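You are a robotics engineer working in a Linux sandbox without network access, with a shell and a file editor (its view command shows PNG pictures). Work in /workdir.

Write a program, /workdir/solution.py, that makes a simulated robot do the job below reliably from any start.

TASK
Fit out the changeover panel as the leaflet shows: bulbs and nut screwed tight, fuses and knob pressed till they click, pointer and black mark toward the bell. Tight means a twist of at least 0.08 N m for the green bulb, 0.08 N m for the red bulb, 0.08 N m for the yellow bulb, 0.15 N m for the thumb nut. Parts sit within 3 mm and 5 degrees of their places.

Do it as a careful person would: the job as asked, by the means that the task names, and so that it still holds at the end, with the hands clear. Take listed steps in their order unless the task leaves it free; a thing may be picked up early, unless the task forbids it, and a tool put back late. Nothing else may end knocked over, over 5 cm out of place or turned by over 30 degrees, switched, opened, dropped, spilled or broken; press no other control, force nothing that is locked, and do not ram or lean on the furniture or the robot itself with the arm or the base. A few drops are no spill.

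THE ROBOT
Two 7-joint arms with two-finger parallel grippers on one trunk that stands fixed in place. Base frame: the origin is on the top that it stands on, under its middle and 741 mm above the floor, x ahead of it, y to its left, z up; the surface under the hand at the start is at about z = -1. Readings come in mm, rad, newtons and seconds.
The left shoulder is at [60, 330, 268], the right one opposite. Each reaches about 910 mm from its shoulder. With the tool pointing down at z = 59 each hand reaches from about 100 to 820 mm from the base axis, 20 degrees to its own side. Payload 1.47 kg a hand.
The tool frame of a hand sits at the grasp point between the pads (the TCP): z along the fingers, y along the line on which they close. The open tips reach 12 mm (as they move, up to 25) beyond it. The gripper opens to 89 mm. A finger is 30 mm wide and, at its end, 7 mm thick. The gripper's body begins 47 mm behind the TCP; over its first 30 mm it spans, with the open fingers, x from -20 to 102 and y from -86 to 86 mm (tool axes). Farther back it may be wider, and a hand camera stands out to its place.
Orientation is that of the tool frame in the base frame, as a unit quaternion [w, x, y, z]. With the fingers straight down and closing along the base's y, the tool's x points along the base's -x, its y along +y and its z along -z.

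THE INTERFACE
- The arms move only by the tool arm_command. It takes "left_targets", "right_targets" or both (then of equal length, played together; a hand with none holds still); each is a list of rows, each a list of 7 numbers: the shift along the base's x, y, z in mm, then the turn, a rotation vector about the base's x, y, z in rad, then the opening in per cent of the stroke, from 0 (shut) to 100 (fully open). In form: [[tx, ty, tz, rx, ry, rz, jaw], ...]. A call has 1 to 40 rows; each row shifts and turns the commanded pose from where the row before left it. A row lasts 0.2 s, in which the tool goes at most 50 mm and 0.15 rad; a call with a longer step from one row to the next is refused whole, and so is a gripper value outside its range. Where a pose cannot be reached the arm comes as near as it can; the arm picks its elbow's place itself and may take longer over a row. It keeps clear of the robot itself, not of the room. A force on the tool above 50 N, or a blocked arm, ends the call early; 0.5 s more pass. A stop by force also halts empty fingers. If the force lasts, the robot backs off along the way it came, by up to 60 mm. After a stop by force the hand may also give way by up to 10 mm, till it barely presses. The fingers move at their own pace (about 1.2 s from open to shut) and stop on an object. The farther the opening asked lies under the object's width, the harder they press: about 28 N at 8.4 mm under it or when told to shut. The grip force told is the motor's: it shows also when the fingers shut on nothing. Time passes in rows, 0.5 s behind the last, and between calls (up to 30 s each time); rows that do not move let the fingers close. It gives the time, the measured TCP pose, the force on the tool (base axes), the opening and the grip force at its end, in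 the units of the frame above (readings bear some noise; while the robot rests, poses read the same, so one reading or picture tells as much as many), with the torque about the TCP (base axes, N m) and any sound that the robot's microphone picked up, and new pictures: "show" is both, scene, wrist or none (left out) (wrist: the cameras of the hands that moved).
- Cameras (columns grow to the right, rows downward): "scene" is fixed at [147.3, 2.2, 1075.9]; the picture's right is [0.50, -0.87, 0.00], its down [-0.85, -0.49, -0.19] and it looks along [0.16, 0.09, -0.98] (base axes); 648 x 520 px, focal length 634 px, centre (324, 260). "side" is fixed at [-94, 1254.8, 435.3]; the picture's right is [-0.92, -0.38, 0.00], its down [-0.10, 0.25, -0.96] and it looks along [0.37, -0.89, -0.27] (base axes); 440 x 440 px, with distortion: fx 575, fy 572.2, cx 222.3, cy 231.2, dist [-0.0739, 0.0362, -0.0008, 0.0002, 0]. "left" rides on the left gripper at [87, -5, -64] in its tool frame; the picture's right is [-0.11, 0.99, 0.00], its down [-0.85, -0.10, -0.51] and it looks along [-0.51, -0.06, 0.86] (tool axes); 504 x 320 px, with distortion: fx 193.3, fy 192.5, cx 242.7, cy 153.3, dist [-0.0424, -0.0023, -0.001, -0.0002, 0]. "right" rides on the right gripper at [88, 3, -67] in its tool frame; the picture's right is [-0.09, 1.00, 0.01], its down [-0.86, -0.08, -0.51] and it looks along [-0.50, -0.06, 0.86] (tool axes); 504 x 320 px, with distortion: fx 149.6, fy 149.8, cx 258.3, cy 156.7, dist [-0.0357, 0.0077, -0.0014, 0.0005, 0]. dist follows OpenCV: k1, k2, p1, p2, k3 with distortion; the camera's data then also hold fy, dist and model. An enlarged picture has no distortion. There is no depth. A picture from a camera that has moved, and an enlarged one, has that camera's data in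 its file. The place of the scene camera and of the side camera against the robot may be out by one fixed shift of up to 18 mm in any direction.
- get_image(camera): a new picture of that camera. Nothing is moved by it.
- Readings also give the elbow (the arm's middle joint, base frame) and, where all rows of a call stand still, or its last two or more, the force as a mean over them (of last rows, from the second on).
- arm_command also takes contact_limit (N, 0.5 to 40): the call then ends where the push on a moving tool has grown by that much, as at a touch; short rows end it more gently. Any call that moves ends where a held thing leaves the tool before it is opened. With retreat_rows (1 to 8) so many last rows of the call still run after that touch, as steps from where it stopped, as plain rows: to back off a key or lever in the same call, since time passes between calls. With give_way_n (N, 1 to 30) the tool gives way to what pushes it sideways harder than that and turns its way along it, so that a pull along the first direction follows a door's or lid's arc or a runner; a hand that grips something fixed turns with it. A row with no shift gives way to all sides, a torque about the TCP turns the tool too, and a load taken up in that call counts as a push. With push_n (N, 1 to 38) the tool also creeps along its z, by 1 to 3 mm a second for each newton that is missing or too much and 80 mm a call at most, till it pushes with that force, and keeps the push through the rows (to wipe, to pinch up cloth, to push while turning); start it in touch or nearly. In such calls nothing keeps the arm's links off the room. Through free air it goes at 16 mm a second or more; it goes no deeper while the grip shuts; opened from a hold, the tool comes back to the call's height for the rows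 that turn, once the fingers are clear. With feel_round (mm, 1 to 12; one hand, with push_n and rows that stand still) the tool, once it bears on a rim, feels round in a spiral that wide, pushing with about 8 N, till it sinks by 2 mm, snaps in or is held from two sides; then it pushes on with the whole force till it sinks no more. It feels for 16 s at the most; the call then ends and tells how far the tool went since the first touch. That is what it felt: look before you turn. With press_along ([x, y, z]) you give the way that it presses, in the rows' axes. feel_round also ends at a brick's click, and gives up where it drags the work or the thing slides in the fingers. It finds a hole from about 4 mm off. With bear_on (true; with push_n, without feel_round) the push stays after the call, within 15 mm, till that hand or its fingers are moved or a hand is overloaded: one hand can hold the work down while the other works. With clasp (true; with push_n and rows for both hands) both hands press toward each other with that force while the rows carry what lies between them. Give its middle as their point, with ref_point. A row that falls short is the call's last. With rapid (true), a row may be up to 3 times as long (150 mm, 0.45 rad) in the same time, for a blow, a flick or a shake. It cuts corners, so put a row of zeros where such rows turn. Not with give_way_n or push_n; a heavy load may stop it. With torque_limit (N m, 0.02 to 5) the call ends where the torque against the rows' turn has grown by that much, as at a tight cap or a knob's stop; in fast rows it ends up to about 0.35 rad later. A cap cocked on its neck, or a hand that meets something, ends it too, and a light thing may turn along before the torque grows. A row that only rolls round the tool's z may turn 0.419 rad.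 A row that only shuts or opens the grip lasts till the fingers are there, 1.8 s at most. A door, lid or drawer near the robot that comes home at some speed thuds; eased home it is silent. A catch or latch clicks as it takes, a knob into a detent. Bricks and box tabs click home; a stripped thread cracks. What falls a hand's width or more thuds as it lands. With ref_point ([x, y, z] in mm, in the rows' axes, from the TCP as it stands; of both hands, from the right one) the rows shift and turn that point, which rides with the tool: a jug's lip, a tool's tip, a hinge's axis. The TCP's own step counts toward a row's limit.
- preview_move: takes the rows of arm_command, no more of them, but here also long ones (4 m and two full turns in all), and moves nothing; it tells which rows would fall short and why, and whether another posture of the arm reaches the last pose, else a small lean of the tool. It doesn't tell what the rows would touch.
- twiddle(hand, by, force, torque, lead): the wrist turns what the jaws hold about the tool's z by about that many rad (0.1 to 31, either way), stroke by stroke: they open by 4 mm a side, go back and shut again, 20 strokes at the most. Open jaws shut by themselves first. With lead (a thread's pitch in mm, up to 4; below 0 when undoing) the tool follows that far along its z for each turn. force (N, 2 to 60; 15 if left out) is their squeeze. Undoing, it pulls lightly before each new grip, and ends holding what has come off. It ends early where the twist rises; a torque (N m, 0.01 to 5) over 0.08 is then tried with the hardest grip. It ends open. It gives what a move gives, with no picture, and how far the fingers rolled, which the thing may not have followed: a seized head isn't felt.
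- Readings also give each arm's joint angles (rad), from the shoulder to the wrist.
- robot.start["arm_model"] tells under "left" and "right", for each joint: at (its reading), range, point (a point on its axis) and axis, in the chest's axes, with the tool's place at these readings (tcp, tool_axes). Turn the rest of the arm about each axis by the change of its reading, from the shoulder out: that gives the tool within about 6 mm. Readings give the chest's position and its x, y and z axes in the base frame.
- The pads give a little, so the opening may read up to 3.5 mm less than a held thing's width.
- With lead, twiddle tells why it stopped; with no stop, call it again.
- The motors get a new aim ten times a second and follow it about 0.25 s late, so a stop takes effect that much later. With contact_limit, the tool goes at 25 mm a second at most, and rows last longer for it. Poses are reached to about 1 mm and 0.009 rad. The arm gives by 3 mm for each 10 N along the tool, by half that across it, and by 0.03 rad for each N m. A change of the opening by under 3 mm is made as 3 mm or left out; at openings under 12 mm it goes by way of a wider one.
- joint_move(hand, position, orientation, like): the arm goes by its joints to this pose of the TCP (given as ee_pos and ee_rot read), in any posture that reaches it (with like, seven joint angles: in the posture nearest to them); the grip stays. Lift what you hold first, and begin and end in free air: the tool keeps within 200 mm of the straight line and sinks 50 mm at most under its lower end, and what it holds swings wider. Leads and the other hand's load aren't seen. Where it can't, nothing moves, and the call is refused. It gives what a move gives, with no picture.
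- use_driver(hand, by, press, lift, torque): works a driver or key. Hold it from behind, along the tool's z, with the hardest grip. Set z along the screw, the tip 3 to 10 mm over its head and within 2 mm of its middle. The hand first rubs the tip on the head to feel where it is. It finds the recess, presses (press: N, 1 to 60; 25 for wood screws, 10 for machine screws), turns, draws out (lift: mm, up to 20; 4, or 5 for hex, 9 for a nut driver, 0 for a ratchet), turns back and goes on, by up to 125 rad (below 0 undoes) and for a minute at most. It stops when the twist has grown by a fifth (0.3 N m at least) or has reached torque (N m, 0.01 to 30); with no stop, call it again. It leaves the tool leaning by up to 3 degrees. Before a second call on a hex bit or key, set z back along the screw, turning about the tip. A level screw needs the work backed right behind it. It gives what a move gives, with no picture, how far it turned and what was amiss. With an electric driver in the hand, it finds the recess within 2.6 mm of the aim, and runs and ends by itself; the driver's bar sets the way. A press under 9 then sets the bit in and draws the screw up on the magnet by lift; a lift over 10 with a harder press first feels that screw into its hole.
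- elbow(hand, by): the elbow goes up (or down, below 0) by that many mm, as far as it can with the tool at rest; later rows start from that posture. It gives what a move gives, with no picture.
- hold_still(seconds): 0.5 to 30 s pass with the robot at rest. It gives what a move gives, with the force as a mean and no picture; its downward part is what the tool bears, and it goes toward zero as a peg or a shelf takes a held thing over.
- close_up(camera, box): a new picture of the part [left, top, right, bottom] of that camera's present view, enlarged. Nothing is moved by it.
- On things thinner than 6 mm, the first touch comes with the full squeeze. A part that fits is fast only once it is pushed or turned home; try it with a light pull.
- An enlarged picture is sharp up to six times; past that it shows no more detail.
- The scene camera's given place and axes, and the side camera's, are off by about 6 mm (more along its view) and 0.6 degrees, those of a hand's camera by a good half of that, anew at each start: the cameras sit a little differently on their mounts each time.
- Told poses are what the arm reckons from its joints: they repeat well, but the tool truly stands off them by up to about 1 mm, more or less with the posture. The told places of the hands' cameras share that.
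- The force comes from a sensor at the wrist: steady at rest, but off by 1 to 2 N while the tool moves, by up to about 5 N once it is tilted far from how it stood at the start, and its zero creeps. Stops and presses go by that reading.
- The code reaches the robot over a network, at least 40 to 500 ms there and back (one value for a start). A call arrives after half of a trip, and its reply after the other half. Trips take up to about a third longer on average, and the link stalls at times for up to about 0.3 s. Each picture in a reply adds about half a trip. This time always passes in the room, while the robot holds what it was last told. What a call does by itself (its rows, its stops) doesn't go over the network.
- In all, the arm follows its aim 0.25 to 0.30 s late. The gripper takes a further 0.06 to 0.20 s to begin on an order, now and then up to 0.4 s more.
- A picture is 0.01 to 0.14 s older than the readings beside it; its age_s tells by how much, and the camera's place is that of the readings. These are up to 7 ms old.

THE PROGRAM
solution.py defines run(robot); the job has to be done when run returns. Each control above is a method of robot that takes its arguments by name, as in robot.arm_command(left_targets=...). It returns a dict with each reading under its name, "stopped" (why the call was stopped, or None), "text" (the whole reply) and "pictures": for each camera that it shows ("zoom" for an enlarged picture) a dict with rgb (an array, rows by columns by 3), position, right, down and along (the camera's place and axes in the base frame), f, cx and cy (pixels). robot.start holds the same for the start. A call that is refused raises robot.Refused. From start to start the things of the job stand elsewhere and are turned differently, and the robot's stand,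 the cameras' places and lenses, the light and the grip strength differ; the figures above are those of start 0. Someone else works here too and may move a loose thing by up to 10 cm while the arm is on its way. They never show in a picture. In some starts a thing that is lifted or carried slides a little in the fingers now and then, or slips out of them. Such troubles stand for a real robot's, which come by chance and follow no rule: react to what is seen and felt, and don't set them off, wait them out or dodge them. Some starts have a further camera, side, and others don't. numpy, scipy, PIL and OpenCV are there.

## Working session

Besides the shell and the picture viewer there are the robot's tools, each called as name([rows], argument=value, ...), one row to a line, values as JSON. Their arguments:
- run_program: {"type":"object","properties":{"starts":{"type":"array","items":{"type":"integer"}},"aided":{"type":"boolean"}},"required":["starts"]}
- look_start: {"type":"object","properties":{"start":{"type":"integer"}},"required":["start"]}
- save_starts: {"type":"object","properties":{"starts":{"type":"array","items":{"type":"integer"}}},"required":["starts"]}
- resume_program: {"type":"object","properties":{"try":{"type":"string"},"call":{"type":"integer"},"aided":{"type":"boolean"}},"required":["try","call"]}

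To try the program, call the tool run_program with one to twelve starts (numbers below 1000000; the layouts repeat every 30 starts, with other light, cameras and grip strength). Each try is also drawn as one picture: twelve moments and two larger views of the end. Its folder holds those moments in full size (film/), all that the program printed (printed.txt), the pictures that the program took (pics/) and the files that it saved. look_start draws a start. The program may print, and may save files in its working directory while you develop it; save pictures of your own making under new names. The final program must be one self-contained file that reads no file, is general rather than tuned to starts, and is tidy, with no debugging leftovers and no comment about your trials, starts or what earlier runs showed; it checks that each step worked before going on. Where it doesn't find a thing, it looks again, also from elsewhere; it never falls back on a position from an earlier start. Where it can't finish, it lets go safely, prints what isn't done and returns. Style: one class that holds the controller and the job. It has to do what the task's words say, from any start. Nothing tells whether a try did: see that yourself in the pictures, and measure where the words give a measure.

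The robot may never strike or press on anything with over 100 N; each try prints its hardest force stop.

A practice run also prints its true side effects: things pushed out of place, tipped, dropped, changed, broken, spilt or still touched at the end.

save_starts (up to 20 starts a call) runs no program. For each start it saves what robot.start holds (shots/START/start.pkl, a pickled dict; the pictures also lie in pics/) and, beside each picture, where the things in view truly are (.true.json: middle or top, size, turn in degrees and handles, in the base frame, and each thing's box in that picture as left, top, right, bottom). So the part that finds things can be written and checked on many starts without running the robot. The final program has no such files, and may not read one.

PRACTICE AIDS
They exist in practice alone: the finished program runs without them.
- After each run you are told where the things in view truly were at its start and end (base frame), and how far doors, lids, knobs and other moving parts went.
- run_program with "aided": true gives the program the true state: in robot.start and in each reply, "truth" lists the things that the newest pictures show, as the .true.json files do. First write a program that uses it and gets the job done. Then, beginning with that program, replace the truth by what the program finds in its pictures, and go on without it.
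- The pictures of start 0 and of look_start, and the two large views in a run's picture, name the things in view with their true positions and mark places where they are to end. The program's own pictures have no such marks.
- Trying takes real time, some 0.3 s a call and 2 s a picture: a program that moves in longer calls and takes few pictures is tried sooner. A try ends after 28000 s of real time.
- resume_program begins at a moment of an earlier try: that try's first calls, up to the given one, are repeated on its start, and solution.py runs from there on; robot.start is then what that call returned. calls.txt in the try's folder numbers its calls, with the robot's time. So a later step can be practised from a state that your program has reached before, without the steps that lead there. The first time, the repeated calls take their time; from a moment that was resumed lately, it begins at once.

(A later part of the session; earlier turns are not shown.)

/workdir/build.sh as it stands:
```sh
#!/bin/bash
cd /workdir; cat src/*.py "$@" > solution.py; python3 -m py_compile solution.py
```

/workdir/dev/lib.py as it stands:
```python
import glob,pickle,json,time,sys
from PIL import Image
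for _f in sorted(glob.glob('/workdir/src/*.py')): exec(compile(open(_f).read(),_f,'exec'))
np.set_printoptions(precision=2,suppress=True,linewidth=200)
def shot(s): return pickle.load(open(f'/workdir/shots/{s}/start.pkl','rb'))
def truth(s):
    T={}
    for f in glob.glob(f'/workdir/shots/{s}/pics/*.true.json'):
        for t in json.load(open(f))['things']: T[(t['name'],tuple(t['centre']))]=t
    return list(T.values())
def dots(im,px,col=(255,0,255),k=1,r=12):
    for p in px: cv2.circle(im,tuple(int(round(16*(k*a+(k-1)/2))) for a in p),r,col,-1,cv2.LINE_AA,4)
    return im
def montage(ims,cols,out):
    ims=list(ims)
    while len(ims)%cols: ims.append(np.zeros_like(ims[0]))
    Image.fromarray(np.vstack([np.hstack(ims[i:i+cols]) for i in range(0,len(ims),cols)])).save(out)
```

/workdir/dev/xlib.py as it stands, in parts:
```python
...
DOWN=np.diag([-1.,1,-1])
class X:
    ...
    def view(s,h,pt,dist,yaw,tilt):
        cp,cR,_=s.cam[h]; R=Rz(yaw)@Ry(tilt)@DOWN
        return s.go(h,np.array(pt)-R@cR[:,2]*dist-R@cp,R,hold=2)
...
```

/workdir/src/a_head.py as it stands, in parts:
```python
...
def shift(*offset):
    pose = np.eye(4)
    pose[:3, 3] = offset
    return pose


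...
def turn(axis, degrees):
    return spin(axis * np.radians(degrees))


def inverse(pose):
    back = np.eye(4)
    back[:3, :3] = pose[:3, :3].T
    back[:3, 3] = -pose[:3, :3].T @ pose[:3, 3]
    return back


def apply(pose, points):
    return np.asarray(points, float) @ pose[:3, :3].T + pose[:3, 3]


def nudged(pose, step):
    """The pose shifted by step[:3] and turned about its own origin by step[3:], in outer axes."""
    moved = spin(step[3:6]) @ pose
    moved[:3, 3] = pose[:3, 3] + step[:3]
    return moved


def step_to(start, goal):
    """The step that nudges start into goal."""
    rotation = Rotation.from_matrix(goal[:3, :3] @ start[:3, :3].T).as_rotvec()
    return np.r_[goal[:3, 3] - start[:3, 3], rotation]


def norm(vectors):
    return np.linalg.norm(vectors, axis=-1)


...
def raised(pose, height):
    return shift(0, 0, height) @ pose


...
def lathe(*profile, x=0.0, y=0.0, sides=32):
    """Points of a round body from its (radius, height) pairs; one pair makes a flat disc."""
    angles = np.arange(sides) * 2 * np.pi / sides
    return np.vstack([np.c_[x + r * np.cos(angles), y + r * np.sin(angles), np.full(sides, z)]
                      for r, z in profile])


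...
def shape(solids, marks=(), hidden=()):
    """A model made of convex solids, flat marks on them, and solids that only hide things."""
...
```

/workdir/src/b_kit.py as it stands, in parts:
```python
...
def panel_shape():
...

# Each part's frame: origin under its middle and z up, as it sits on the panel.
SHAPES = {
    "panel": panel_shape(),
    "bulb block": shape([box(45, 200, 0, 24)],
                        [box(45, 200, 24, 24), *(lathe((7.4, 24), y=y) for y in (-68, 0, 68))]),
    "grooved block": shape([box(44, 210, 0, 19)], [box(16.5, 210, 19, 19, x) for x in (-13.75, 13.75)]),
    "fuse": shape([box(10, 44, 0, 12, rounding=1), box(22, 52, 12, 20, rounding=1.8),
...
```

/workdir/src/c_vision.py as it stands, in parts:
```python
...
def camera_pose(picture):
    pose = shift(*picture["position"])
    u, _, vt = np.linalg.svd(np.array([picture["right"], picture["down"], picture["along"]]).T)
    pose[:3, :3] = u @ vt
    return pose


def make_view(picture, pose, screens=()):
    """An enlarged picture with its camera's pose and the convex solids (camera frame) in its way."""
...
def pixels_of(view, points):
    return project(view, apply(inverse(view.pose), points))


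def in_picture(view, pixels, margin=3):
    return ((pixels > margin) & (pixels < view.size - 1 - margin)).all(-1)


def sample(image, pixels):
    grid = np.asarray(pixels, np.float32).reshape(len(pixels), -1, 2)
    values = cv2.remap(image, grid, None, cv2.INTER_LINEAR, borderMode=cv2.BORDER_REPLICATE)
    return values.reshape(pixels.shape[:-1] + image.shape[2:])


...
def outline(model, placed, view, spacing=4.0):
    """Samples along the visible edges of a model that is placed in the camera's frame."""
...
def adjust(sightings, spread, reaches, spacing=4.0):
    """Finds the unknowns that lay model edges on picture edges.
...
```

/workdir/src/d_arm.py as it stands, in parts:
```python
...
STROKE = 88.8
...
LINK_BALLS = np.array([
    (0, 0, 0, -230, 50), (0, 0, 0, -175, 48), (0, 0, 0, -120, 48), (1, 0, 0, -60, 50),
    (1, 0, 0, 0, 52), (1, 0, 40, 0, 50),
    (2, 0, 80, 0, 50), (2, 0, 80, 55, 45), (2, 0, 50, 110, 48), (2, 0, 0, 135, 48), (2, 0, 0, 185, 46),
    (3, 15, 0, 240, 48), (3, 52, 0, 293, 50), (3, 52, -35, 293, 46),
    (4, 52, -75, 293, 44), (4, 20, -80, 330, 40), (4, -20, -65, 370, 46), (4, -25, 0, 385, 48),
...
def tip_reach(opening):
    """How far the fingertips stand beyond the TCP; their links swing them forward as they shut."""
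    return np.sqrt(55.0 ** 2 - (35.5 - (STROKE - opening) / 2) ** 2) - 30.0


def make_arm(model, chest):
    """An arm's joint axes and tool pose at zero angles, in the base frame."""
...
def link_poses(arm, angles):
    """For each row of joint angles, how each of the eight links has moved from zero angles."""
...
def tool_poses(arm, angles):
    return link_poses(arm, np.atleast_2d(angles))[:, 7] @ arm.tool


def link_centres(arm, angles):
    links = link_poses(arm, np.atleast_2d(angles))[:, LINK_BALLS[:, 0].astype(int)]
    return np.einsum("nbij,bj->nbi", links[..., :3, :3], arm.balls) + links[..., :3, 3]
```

View /workdir/pics/a.png

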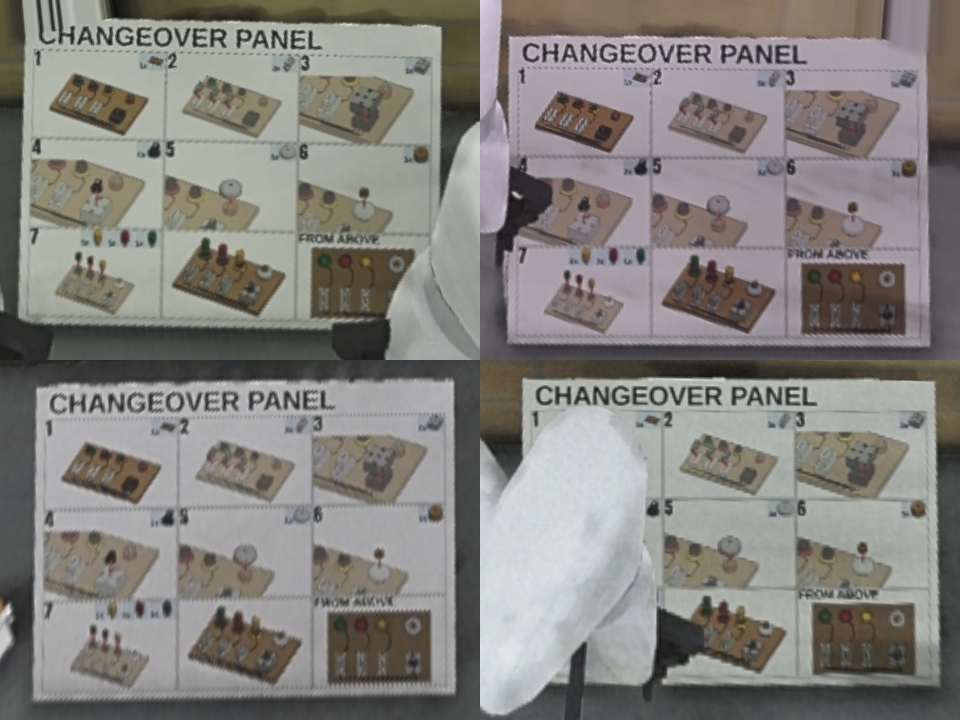

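```bash
cd /workdir; python3 - <<'E'
s=open('src/b_kit.py').read()
s=s.replace('''    "panel": panel_shape(),
''','''    "panel": panel_shape(),
    "leaflet": shape([apply(LEAFLET_LEAN, box(420, 304, -2, 0, 0, 152))]),
''').replace('''# Each part's frame''','''LEAFLET_LEAN = shift(0, -76, 0) @ turn(X, 60)
# Each part's frame''')
open('src/b_kit.py','w').write(s)
E
cat >> src/d_arm.py <<'E'

def solve_joints(arm, goals, seeds, rounds=30):
    """Joint angles near the seeds that put the tool at the goal poses, and which of them do."""
    angles = np.array(seeds, float)
    ease = np.array([1, 1, 0.3, 1, 1, 1, 1])
    for _ in range(rounds):
        links = link_poses(arm, angles)
        tool = links[:, 7] @ arm.tool
        twist = Rotation.from_matrix(goals[:, :3, :3] @ tool[:, :3, :3].transpose(0, 2, 1)).as_rotvec()
        error = np.c_[(goals[:, :3, 3] - tool[:, :3, 3]) / 300, twist]
        axes = np.einsum("nkij,kj->nki", links[:, :7, :3, :3], arm.axes)
        pivots = np.einsum("nkij,kj->nki", links[:, :7, :3, :3], arm.points) + links[:, :7, :3, 3]
        rates = np.concatenate([np.cross(axes, tool[:, None, :3, 3] - pivots) / 300, axes], 2)
        eased = rates * ease[:, None]
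        step = (eased @ np.linalg.solve(rates.transpose(0, 2, 1) @ eased + 0.002 * np.eye(6),
                                        error[..., None]))[..., 0]
        angles += step * np.minimum(1, 0.4 / (np.abs(step).max(1, keepdims=True) + 1e-9))
        angles[:, :6] = np.clip(angles[:, :6], arm.limits[0, :6] + 0.08, arm.limits[1, :6] - 0.08)
    angles[:, 6] = (angles[:, 6] + np.pi) % (2 * np.pi) - np.pi
    return angles, (norm(error) < 0.002) & (np.abs(angles[:, 6]) < arm.limits[1, 6] - 0.15)


def seed_joints(arm, goals, swing):
    """Postures to start solving from: toward the wrist's goal, the elbow swung outward."""
    wrist = goals[:, :3, 3] - 247 * goals[:, :3, 2] - arm.shoulder
    seeds = np.tile([0, 0, -swing, 2.3, 0, 1.0, 0], (len(goals), 1))
    seeds[:, 0] = -arm.side * np.arctan2(wrist[:, 1], wrist[:, 0]) + swing
    seeds[:, 1] = (norm(wrist[:, :2]) - 480) / 280
    return seeds


def hand_balls(opening):
    """Balls (x, y, z, radius in the tool frame) that fill a hand; all but the fingers' are generous."""
    tip, gap = tip_reach(opening), opening / 2
    finger = [(x, gap + y, tip, 0) for x in (-15, 15) for y in (0, 6)]
    finger += [(x, gap + 3.5, tip - z, 3.5) for x in (-11.5, -4, 4, 11.5) for z in (3.5, 10)]
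    finger += [(x, gap + 5.5, tip - z, 6) for x in (-9, 0, 9) for z in (18, 28)]
    finger += [(x, gap + 10, tip - 43, 11) for x in (-6, 6)]
    finger += [(0, gap + 22, tip - 57, 17), (0, gap + 28, tip - 74, 19)]
    side = np.array(finger + [(0, 30, -66, 25), (0, 22, -95, 34), (0, 14, -130, 43), (-52, 12, -110, 28)])
    middle = [(0, 0, -66, 24), (0, 0, -170, 50), (96, 0, -74, 25), (70, 0, -97, 15), (50, 0, -115, 15)]
    return np.vstack([side, side * [1, -1, 1, 1], middle])


# ---------------------------------------------------------------- obstacles

def obstacle(pose, points):
    """The upright box around points, or the cylinder where they are a round body."""
    low, high = points.min(0), points.max(0)
    half = (high - low) / 2
    is_round = norm((points - low - half)[:, :2]).max() < 1.01 * half[:2].min()
    return inverse(pose @ shift(*(low + half))), half, is_round


def gaps(obstacles, points):
    """Distance from each point to the nearest obstacle, below zero inside one."""
    nearest = np.full(points.shape[:-1], 1e3)
    for into, half, is_round in obstacles:
        local = apply(into, points)
        over = np.abs(local) - half
        if is_round:
            over[..., 0], over[..., 1] = norm(local[..., :2]) - half[0], -1e3
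        nearest = np.minimum(nearest, norm(np.maximum(over, 0)) + np.minimum(over.max(-1), 0))
    return nearest


def carried(poses, points):
    """The points (rows) as each of the poses places them."""
    return np.einsum("nij,bj->nbi", poses[:, :3, :3], points[:, :3]) + poses[:, None, :3, 3]


TRUNK = [obstacle(np.eye(4), lathe((53, 0), (53, 80))),
         obstacle(np.eye(4), box(194, 60, 75, 110, -12)),
         obstacle(shift(0, 0, 100) @ turn(Y, -14), box(60, 50, 0, 660)),
         obstacle(np.eye(4), box(170, 200, 700, 870, -120)),
         *(obstacle(shift(60, y, 0), foot) for y in (-330, 330)
           for foot in (box(172, 172, -15, 8), lathe((65, 0), (65, 22))))]

E
cat >> src/c_vision.py <<'E'

def fit_pose(model, pose, views, spread, reaches, axes=np.eye(4)):
    """Refines a pose, free by spread along and about the given axes. Also gives the match."""
    middle = shift(*(model.points.min(0) + model.points.max(0)) / 2)
    start, back = inverse(axes) @ pose @ middle, inverse(middle)

    def posed(step):
        return axes @ nudged(start, step) @ back

    step, matches = adjust(lambda step: [(model, inverse(view.pose) @ posed(step), view) for view in views],
                           spread, reaches, spacing=3.0)
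    return posed(step), float(np.mean(matches))


def plan_view(view, spot, extent, grain):
    """The view turned straight down and cut to a square around spot, grain mm to the pixel.

    Its field holds the edges' doubled directions, each of a length up to 1.
    """
    pose = shift(*view.pose[:3, 3]) @ DOWN
    local = apply(inverse(pose), spot)
    half = int(extent / grain)
    plan = SimpleNamespace(pose=pose, f=local[2] / grain, centre=half - local[:2] / grain,
                           size=np.array([2 * half + 1] * 2), screens=[])
    steps = (np.arange(4 * half + 2) - 0.5) * grain / 2 - half * grain
    pixels = pixels_of(view, spot + np.stack(np.broadcast_arrays(-steps, steps[:, None], 0), -1))
    coarseness = view.f / norm(local) * grain / 4
    tone = sample(cv2.GaussianBlur(view.tone, (0, 0), coarseness) if coarseness > 0.8 else view.tone, pixels)
    dx, dy = (cv2.Sobel(tone, -1, *order) / 4 for order in ((1, 0), (0, 1)))
    power = (dx * dx + dy * dy).sum(2)
    field = np.dstack([(dx * dx - dy * dy).sum(2), 2 * (dx * dy).sum(2)])
    field *= (in_picture(view, pixels) / (power + 0.015))[..., None]
    plan.field = cv2.resize(cv2.GaussianBlur(field, (0, 0), 1.0), tuple(plan.size),
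                            interpolation=cv2.INTER_AREA)
    return plan


def search(model, stances, view, spot, radius, grain=1.5, count=1):
    """The likeliest (score, pose) of a model within radius of spot, lying in one of the stances."""
    points = apply(stances[0], model.points)
    height = (points[:, 2].min() + points[:, 2].max()) / 2
    middle = np.array(spot, float) + height * Z
    lean = norm((middle - view.pose[:3, 3])[:2]) / max(view.pose[2, 3] - middle[2], 1)
    size = 1.15 * norm(points[:, :2]).max() + min(lean, 3) * np.ptp(points[:, 2]) / 2 + 5 * grain
    plan = plan_view(view, middle, radius + size, grain)
    room = int(radius / grain)
    scores = []
    for stance in stances:
        edges = outline(model, inverse(plan.pose) @ shift(*spot) @ stance, plan, spacing=1.0)
        doubled = (edges.normals[:, 0] + 1j * edges.normals[:, 1]) ** 2 / max(len(edges.pixels), 1)
        stencil = np.zeros((*(plan.size - 2 * room), 2), np.float32)
        column, row = np.clip(np.rint(edges.pixels).astype(int) - room, 0, len(stencil) - 1).T
        np.add.at(stencil, (row, column), np.c_[doubled.real, doubled.imag])
        scores.append(cv2.matchTemplate(plan.field, stencil, cv2.TM_CCORR))
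    scores = np.array(scores)
    best = scores.max(0)
    peaks = np.argwhere(best == ndimage.maximum_filter(best, 15))
    peaks = peaks[np.argsort(-best[tuple(peaks.T)])[:count]]
    return [(best[row, column], shift(*(spot + grain * np.array([room - column, row - room, 0])))
             @ stances[scores[:, row, column].argmax()]) for row, column in peaks]

E
cat > src/e_motion.py <<'E'

# ---------------------------------------------------------------- the controller and the job

HANDS = ("left", "right")
PARKED = np.array([-1.35, -0.35, 0.0, 2.25, 0.0, 1.25, -1.5])


class Fitter:
    """Drives both arms, keeps track of where things lie, and fits the parts one after another."""

    def __init__(self, robot):
        self.robot = robot
        self.state = robot.start
        self.table = 0.0
        self.fixtures = {}
        self.parts = []
        self.held = dict.fromkeys(HANDS)
        self.jaws = {hand: self.width(hand) for hand in HANDS}
        chest = shift(*self.state["chest position"])
        self.arms = {hand: make_arm(self.state["arm_model"][hand], chest) for hand in HANDS}
        self.lenses = {name: self.state["pictures"].get(name) or robot.get_image(camera=name)["pictures"][name]
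                       for name in (*HANDS, "scene")}
        self.mounts = {name: inverse(self.carrier(name)) @ camera_pose(lens)
                       for name, lens in self.lenses.items()}

    # ------------------------------------------------------------ readings

    def tool(self, hand):
        pose = shift(*self.state[hand + "_ee_pos"])
        pose[:3, :3] = Rotation.from_quat(np.roll(self.state[hand + "_ee_rot"], -1)).as_matrix()
        return pose

    def carrier(self, camera):
        return self.tool(camera) if camera in HANDS else np.eye(4)

    def joints(self, hand):
        return np.array(self.state[hand + "_joint angles"])

    def width(self, hand):
        return self.state[hand + "_grip_width"]

    def force(self, hand):
        return np.array(self.state[hand + "_force"])

    # ------------------------------------------------------------ clearances and postures

    def obstacles(self, ignore=()):
        """All that stands on the table, but for the parts in the hands and those to ignore."""
        ignore = [id(part) for part in (*ignore, *self.held.values())]
        things = [(part.kind, part.pose) for part in self.parts if id(part) not in ignore]
        things += [(kind, pose) for kind, pose in self.fixtures.items() if kind != "leaflet"]
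        return [obstacle(pose, solid) for kind, pose in things for solid in SHAPES[kind].solids] + self.tall()

    def tall(self):
        """The trunk, the leaflet and the wall behind it."""
        leaflet = self.fixtures.get("leaflet")
        if leaflet is None:
            return [*TRUNK, obstacle(np.eye(4), box(400, 1000, 0, 270, 790))]
        return [*TRUNK, obstacle(leaflet @ LEAFLET_LEAN, box(432, 316, -80, 4, 0, 152)),
                obstacle(leaflet, box(3000, 400, 0, 2000, 0, 320))]

    def hand_room(self, poses, opening, obstacles, load=None):
        """How far the hand, with the load's balls, stays from table and obstacles at each pose."""
        balls = hand_balls(opening) if load is None else np.vstack([hand_balls(opening), load])
        centres = carried(poses, balls)
        return (np.minimum(gaps(obstacles, centres), centres[..., 2] - self.table) - balls[:, 3]).min(1)

    def arm_balls(self, hand, angles, opening):
        """Centres, radii and link numbers of the larger balls of an arm and its hand."""
        balls = hand_balls(opening)
        balls = balls[balls[:, 3] > 5]
        centres = np.concatenate([link_centres(self.arms[hand], angles),
                                  carried(tool_poses(self.arms[hand], angles), balls)], 1)
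        return centres, np.r_[LINK_BALLS[:, 4], balls[:, 3]], np.r_[LINK_BALLS[:, 0], [7] * len(balls)]

    def arm_room(self, hand, angles, opening, other_angles=PARKED):
        """How far the arm stays from the room, from itself and from the other arm in each posture."""
        centres, radii, links = self.arm_balls(hand, angles, opening)
        other = self.arm_balls(HANDS[hand == "left"], other_angles, STROKE)[0]

        def apart(mine, theirs, their_centres):
            spans = norm(centres[:, mine, None] - their_centres[:, None, theirs])
            return (spans - radii[mine, None] - radii[theirs]).min((1, 2))

        swung = (links > 1) & (links < 7)
        free = np.minimum(gaps(self.tall(), centres[:, swung]), centres[:, swung, 2] - self.table - 65)
        return np.min([(free - radii[swung]).min(1) - 5, apart(links > 4, links < 3, centres),
                       apart(links == 7, (links > 2) & (links < 6), centres) + 10,
                       apart(links > 2, radii > 20, other) - 10], 0)

    def postures(self, hand, poses, opening, lift=0.0):
        """For each pose, the best posture lift above it from which it is reached, and its cost."""
        arm, swings = self.arms[hand], (0.0, 0.8, -0.8)
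        goals = np.concatenate([poses] * len(swings))
        low, fits = solve_joints(arm, goals, np.vstack([seed_joints(arm, poses, swing) for swing in swings]))
        high, also = solve_joints(arm, raised(goals, lift), low, rounds=8)
        fits &= also & (np.abs(high - low).max(1) < 0.8)
        cost = np.full(len(goals), np.inf)
        if fits.any():
            room = np.minimum(self.arm_room(hand, low[fits], opening), self.arm_room(hand, high[fits], opening))
            slack = np.minimum(low[fits] - arm.limits[0], arm.limits[1] - low[fits])
            cost[fits] = (np.where(room > 0, np.exp(-room / 20), np.inf) + np.exp(-slack / 0.2).sum(1)
                          + 0.1 * (low[fits][:, [2, 4]] ** 2).sum(1) + 0.5 * np.exp(-(low[fits, 5] / 0.3) ** 2))
        best = cost.reshape(len(swings), -1).argmin(0) * len(poses) + np.arange(len(poses))
        return high[best], cost[best]

    def load_balls(self, hand):
        part = self.held[hand]
        if part is None:
            return None
        points = SHAPES[part.kind].points
        points = apply(part.in_hand, points[::max(1, len(points) // 40) | 1])
        return np.c_[points, np.full(len(points), 2.0)]

    def route(self, hand, goal):
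        """Postures to pass through, the goal last, so that the arm touches nothing on its way."""
        arm, start, opening = self.arms[hand], self.joints(hand), self.width(hand)
        obstacles, load, other = self.obstacles(), self.load_balls(hand), self.joints(HANDS[hand == "left"])

        def rooms(angles):
            return np.c_[self.hand_room(tool_poses(arm, angles), opening, obstacles, load),
                         self.arm_room(hand, angles, opening, other)]

        needed = np.minimum(rooms(np.array([start, goal])).min(0) - 3, [20, 8])

        def is_free(a, b):
            return (rooms(np.linspace(a, b, 3 + int(np.abs(b - a).max() / 0.04))) > needed).all()

        if is_free(start, goal):
            return [goal]
        middles = np.array([start + share * (goal - start) for share in (0.5, 0.25, 0.75)])
        ways = [[via] for height in (50, 110, 180)
                for via in solve_joints(arm, raised(tool_poses(arm, middles), height), middles, rounds=8)[0]]
        ends = np.array([start, goal])
        ways += [list(solve_joints(arm, raised(tool_poses(arm, ends), height), ends, rounds=8)[0])
                 for height in (80, 160, 240)]
        scatter = np.random.default_rng(0).normal(size=(300, 7)) * np.linspace(0.15, 0.9, 300)[:, None]
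        detours = np.clip(middles[0] + scatter, arm.limits[0] + 0.1, arm.limits[1] - 0.1)
        ways += [[via] for via in detours[(rooms(detours) > needed + 10).all(1)]]
        for way in ways:
            if all(is_free(a, b) for a, b in zip([start, *way], [*way, goal])):
                return [*way, goal]
        raise RuntimeError("no free way for the " + hand + " arm")

    # ------------------------------------------------------------ moving

    def rows(self, hand, steps, **options):
        jaw = min(100.0, 100 * self.jaws[hand] / STROKE)
        targets = [[*map(float, step), jaw] for step in steps]
        self.state = self.robot.arm_command(**{hand + "_targets": targets}, **options)

    def set_jaws(self, hand, opening):
        self.jaws[hand] = max(0.0, float(opening))
        self.rows(hand, np.zeros((2, 6)))

    def glide(self, hand, goal, pace=25.0, **options):
        """Moves the tool straight to a pose at up to pace mm a row; says whether nothing stopped it."""
        step = step_to(self.tool(hand), goal)
        count = int(min(40, max(norm(step[:3]) / pace, norm(step[3:]) / 0.1) + 1))
        self.rows(hand, [step / count] * count, **options)
        return not self.state["stopped"]

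    def travel(self, hand, goal):
        """Goes by the joints to a posture, after the other arm has made way."""
        if goal is not PARKED:
            self.travel(HANDS[hand == "left"], PARKED)
        if np.abs(self.joints(hand) - goal).max() < (0.2 if goal is PARKED else 0.002):
            return
        for posture in self.route(hand, goal):
            pose = tool_poses(self.arms[hand], posture)[0]
            quaternion = np.roll(Rotation.from_matrix(pose[:3, :3]).as_quat(), 1)
            self.state = self.robot.joint_move(hand=hand, position=pose[:3, 3].tolist(),
                                               orientation=quaternion.tolist(), like=posture.tolist())

E
cat > src/f_look.py <<'E'
    # ------------------------------------------------------------ looking

    def camera(self, name):
        return self.carrier(name) @ self.mounts[name]

    def look(self, camera, points, margin=10.0):
        """An enlarged view that takes in the points and margin mm around them."""
        lens, pose = self.lenses[camera], self.camera(camera)
        size = np.array(lens["rgb"].shape[1::-1])
        local = apply(inverse(pose), np.atleast_2d(points))
        depth = np.maximum(local[:, 2:], 20.0)
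        pixels = [lens["cx"], lens["cy"]] + lens["f"] * local[:, :2] / depth
        low, high = (pixels - margin * lens["f"] / depth).min(0), (pixels + margin * lens["f"] / depth).max(0)
        half = size / 2 * np.clip(((high - low) / size).max(), 1 / 6, 1)
        middle = np.clip((low + high) / 2, half, size - half)
        frame = np.rint(np.r_[middle - half, middle + half]).astype(int).tolist()
        picture = self.robot.close_up(camera=camera, box=frame)["pictures"]["zoom"]
        screens = hand_screens(self.width(camera)) if camera in HANDS else []
        return make_view(picture, pose, [apply(inverse(self.mounts[camera]), screen) for screen in screens])

    def overview(self):
        """The scene camera's whole view in fine detail, blended from nine enlarged pictures."""
        lens, zoom = self.lenses["scene"], 2.6
        size = np.array(lens["rgb"].shape[1::-1])
        whole = {"f": zoom * lens["f"], "cx": zoom * lens["cx"], "cy": zoom * lens["cy"]}
        total = 0
        for corner in itertools.product((0, 0.5, 1), repeat=2):
            low = np.array(corner) * size * (1 - 1 / zoom)
            frame = np.rint(np.r_[low, low + size / zoom]).astype(int).tolist()
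            tile = self.robot.close_up(camera="scene", box=frame)["pictures"]["zoom"]
            scale = whole["f"] / tile["f"]
            offset = [whole[key] - 0.5 - scale * (tile[key] - 0.5) for key in ("cx", "cy")]
            fade = np.outer(*(np.bartlett(count + 2)[1:-1] for count in tile["rgb"].shape[:2]))
            layers = np.dstack([tile["rgb"] * fade[..., None], fade]).astype(np.float32)
            total = total + cv2.warpAffine(layers, np.c_[scale * np.eye(2), offset],
                                           tuple((zoom * size).astype(int)))
        whole["rgb"] = total[..., :3] / (total[..., 3:] + 1e-9)
        return make_view(whole, self.camera("scene"))

E
python3 - <<'E'
s=open('/workdir/src/d_arm.py').read()
s=s.replace('''

# ---------------------------------------------------------------- obstacles''','''

def hand_screens(opening):
    """Convex solids (tool frame) of a hand that its own camera cannot see through."""
    tip, gap = tip_reach(opening), opening / 2
    pad = box(32, 9, tip - 40, tip + 1, 0, gap + 3.7)
    link = np.vstack([box(20, 12, tip - 10, tip - 10, 0, gap + 7), box(34, 26, tip - 40, tip - 40, 0, gap + 12),
                      box(36, gap + 32, tip - 80, tip - 62, 0, gap / 2 + 28)])
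    return [pad, pad * [1, -1, 1], link, link * [1, -1, 1], box(50, 108, -150, -44)]


# ---------------------------------------------------------------- obstacles''')
open('/workdir/src/d_arm.py','w').write(s)
E
cat > dev/e1.py <<'E'

import pickle,time
np.set_printoptions(precision=2,suppress=True,linewidth=200)
def run(robot):
    f=Fitter(robot)
    for h in HANDS:
        t=time.time(); f.travel(h,PARKED); print(h,f.joints(h),f.tool(h)[:3,3],f.state['time'],[l for l in f.state['text'].split('\n') if not l.startswith(('left_','right_','chest','time'))],time.time()-t)
    t=time.time(); v=f.overview(); print(time.time()-t)
    pickle.dump(dict(rgb=v.rgb.round().astype(np.uint8),f=v.f,cx=v.centre[0]+.5,cy=v.centre[1]+.5,pose=v.pose),open('over.pkl','wb'))
E
./build.sh dev/e1.py
```

```text
(no output)
```

run_program(starts=[6,13,16])

```text
start 6: the program ran to its end; ended at 13 s after 12 calls; force stops 0; side effects: none; picture: runs/005_start6/film.png
truly, at the start (base frame, mm): changeover panel middle [343.0, -205.0, 26.0], turned -80.0 degrees; switch cover middle [578.0, -526.0, 9.0], turned 176.0 degrees; bell gong middle [167.0, -396.0, 4.0], turned -77.0 degrees; green bulb middle [167.0, -153.0, 8.0], turned 122.0 degrees; red bulb middle [461.0, 74.0, 8.0], turned -6.0 degrees; yellow bulb middle [493.0, -154.0, 8.0], turned 31.0 degrees; porcelain fuse middle [70.0, -164.0, 5.0], turned -53.0 degrees; porcelain fuse middle [344.0, 236.0, 5.0], turned 49.0 degrees; porcelain fuse middle [126.0, 149.0, 5.0], turned -103.0 degrees; pointer knob middle [169.0, -296.0, 4.0], turned -180.0 degrees; thumb nut middle [449.0, -478.0, 1.0], turned 15.0 degrees; leaflet middle [660.0, -141.0, 126.0], turned -81.0 degrees; bulb block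 middle [306.0, 27.0, 6.0], turned -82.0 degrees; grooved block middle [325.0, 118.0, 3.0], turned -74.0 degrees
truly, at the end (base frame, mm): changeover panel middle [343.0, -205.0, 26.0], turned -80.0 degrees; switch cover middle [578.0, -526.0, 9.0], turned 176.0 degrees; bell gong middle [167.0, -396.0, 4.0], turned -77.0 degrees; green bulb middle [167.0, -153.0, 8.0], turned 122.0 degrees; red bulb middle [461.0, 74.0, 8.0], turned -6.0 degrees; yellow bulb middle [493.0, -154.0, 8.0], turned 31.0 degrees; porcelain fuse middle [70.0, -164.0, 5.0], turned -53.0 degrees; porcelain fuse middle [344.0, 236.0, 5.0], turned 49.0 degrees; porcelain fuse middle [126.0, 149.0, 5.0], turned -103.0 degrees; pointer knob middle [169.0, -296.0, 4.0], turned -180.0 degrees; thumb nut middle [449.0, -478.0, 1.0], turned 15.0 degrees
left [-1.29 -0.35 -0.06  2.25 -0.02  1.25 -1.49] [140.9 692.7 276.3] 4.2 [] 3.7436022758483887
right [-1.27 -0.35 -0.07  2.25 -0.03  1.25 -1.48] [ 141.3 -693.3  275.8] 9.7 [] 4.366511106491089
7.380178451538086

start 13: the program ran to its end; ended at 15 s after 12 calls; force stops 0; side effects: none; picture: runs/005_start13/film.png
truly, at the start (base frame, mm): changeover panel middle [410.0, -176.0, 29.0], turned -82.0 degrees; switch cover middle [607.0, -404.0, 11.0], turned 95.0 degrees; bell gong middle [211.0, -397.0, 6.0], turned 87.0 degrees; green bulb middle [346.0, 229.0, 10.0], turned 148.0 degrees; red bulb middle [134.0, -203.0, 10.0], turned 126.0 degrees; yellow bulb middle [165.0, 201.0, 10.0], turned 75.0 degrees; porcelain fuse middle [84.0, 29.0, 7.0], turned 33.0 degrees; porcelain fuse middle [559.0, 158.0, 7.0], turned -124.0 degrees; porcelain fuse middle [467.0, 106.0, 7.0], turned 63.0 degrees;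 pointer knob middle [400.0, -513.0, 7.0], turned 101.0 degrees; thumb nut middle [235.0, -516.0, 3.0], turned 20.0 degrees; leaflet middle [659.0, -101.0, 129.0], turned -83.0 degrees; bulb block middle [319.0, 46.0, 8.0], turned -81.0 degrees; grooved block middle [305.0, 129.0, 6.0], turned -81.0 degrees
truly, at the end (base frame, mm): changeover panel middle [410.0, -176.0, 29.0], turned -82.0 degrees; switch cover middle [607.0, -404.0, 11.0], turned 95.0 degrees; bell gong middle [211.0, -397.0, 6.0], turned 87.0 degrees; green bulb middle [346.0, 229.0, 10.0], turned 148.0 degrees; red bulb middle [134.0, -203.0, 10.0], turned 126.0 degrees; yellow bulb middle [165.0, 201.0, 10.0], turned 75.0 degrees; porcelain fuse middle [84.0, 29.0, 7.0], turned 33.0 degrees; porcelain fuse middle [559.0, 158.0, 7.0], turned -124.0 degrees; porcelain fuse middle [467.0, 106.0, 7.0], turned 63.0 degrees; pointer knob middle [400.0, -513.0, 7.0], turned 101.0 degrees; thumb nut middle [235.0, -516.0, 3.0], turned 20.0 degrees; scrap tray middle [149.0, 925.0, 7.0], turned -81.0 degrees
left [-1.29 -0.35 -0.05  2.25 -0.02  1.25 -1.48] [141.  692.6 276.4] 4.8 [] 4.272806167602539
right [-1.29 -0.35 -0.05  2.25 -0.02  1.25 -1.48] [ 141.6 -692.8  276.4] 9.7 [] 4.069516181945801
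8.461190223693848

start 16: the program ran to its end; ended at 11 s after 12 calls; force stops 0; side effects: none; picture: runs/005_start16/film.png
truly, at the start (base frame, mm): changeover panel middle [387.0, -117.0, 27.0], turned -77.0 degrees; switch cover middle [288.0, -507.0, 9.0], turned -141.0 degrees; bell gong middle [352.0, -377.0, 4.0], turned 8.0 degrees; green bulb middle [477.0, 177.0, 8.0], turned 107.0 degrees; red bulb middle [198.0, 246.0, 8.0], turned 152.0 degrees; yellow bulb middle [415.0, 311.0, 8.0], turned 73.0 degrees; porcelain fuse middle [282.0, 301.0, 5.0], turned 138.0 degrees; porcelain fuse middle [310.0, 144.0, 6.0], turned -77.0 degrees; porcelain fuse middle [123.0, -8.0, 5.0], turned -13.0 degrees; pointer knob middle [449.0, -381.0, 5.0], turned -157.0 degrees; thumb nut middle [205.0, -485.0, 1.0], turned -77.0 degrees; leaflet middle [640.0, -99.0, 127.0], turned -75.0 degrees; bulb block middle [287.0, 96.0, 6.0], turned -77.0 degrees; grooved block middle [268.0, 179.0, 4.0], turned -77.0 degrees
truly, at the end (base frame, mm): changeover panel middle [387.0, -117.0, 27.0], turned -77.0 degrees; switch cover middle [288.0, -507.0, 9.0], turned -141.0 degrees; bell gong middle [352.0, -377.0, 4.0], turned 8.0 degrees; green bulb middle [477.0, 177.0, 8.0], turned 107.0 degrees; red bulb middle [198.0, 246.0, 8.0], turned 152.0 degrees; yellow bulb middle [415.0, 311.0, 8.0], turned 73.0 degrees; porcelain fuse middle [282.0, 301.0, 5.0], turned 138.0 degrees; porcelain fuse middle [310.0, 144.0, 6.0], turned -77.0 degrees; porcelain fuse middle [123.0, -8.0, 5.0], turned -13.0 degrees; pointer knob middle [449.0, -381.0, 5.0], turned -157.0 degrees; thumb nut middle [205.0, -485.0, 1.0], turned -77.0 degrees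; scrap tray middle [64.0, 963.0, 5.0], turned -77.0 degrees; tomato paste tin middle [486.0, 824.0, 52.0], turned -64.0 degrees
left [-1.29 -0.35 -0.04  2.25 -0.02  1.25 -1.49] [142.4 693.2 276.1] 4.9 [] 4.155493259429932
right [-1.29 -0.35 -0.05  2.25 -0.02  1.25 -1.48] [ 141.4 -692.9  276.6] 8.4 [] 3.101412296295166
6.682063102722168
```

```bash
cd /workdir; python3 - <<'E'
exec(open('dev/lib.py').read())
montage([cv2.resize(pickle.load(open(f,'rb'))['rgb'],(648,520),interpolation=cv2.INTER_AREA) for f in sorted(glob.glob('runs/*/over.pkl'))],3,'pics/a.png')
E
```

```text
Traceback (most recent call last):
  File "<stdin>", line 1, in <module>
  File "<string>", line 3, in <module>
  File "/workdir/src/f_look.py", line 3
    def camera(self, name):
IndentationError: unexpected indent
```

View /workdir/pics/a.png

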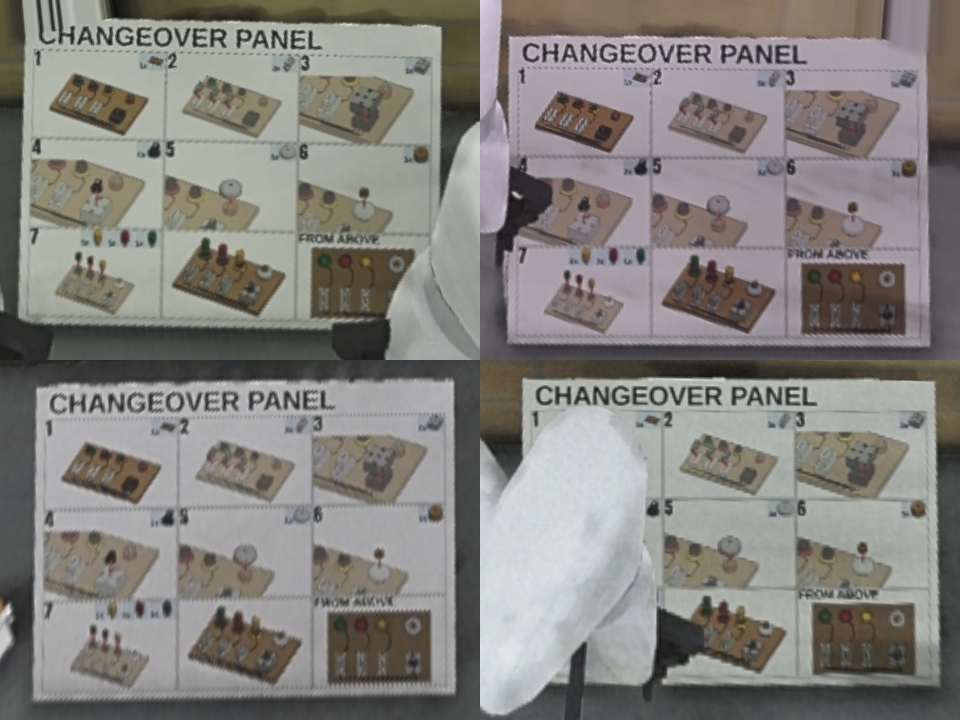

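```bash
cd /workdir; sed -i "s|^for _f in sorted.*|open('/tmp/all.py','w').write(''.join(open(_f).read() for _f in sorted(glob.glob('/workdir/src/*.py')))); exec(compile(open('/tmp/all.py').read(),'/tmp/all.py','exec'))|" dev/lib.py; python3 - <<'E'
exec(open('dev/lib.py').read())
montage([cv2.resize(pickle.load(open(f,'rb'))['rgb'],(648,520),interpolation=cv2.INTER_AREA) for f in sorted(glob.glob('runs/*/over.pkl'))],3,'pics/a.png')
E
```

```text
(no output)
```

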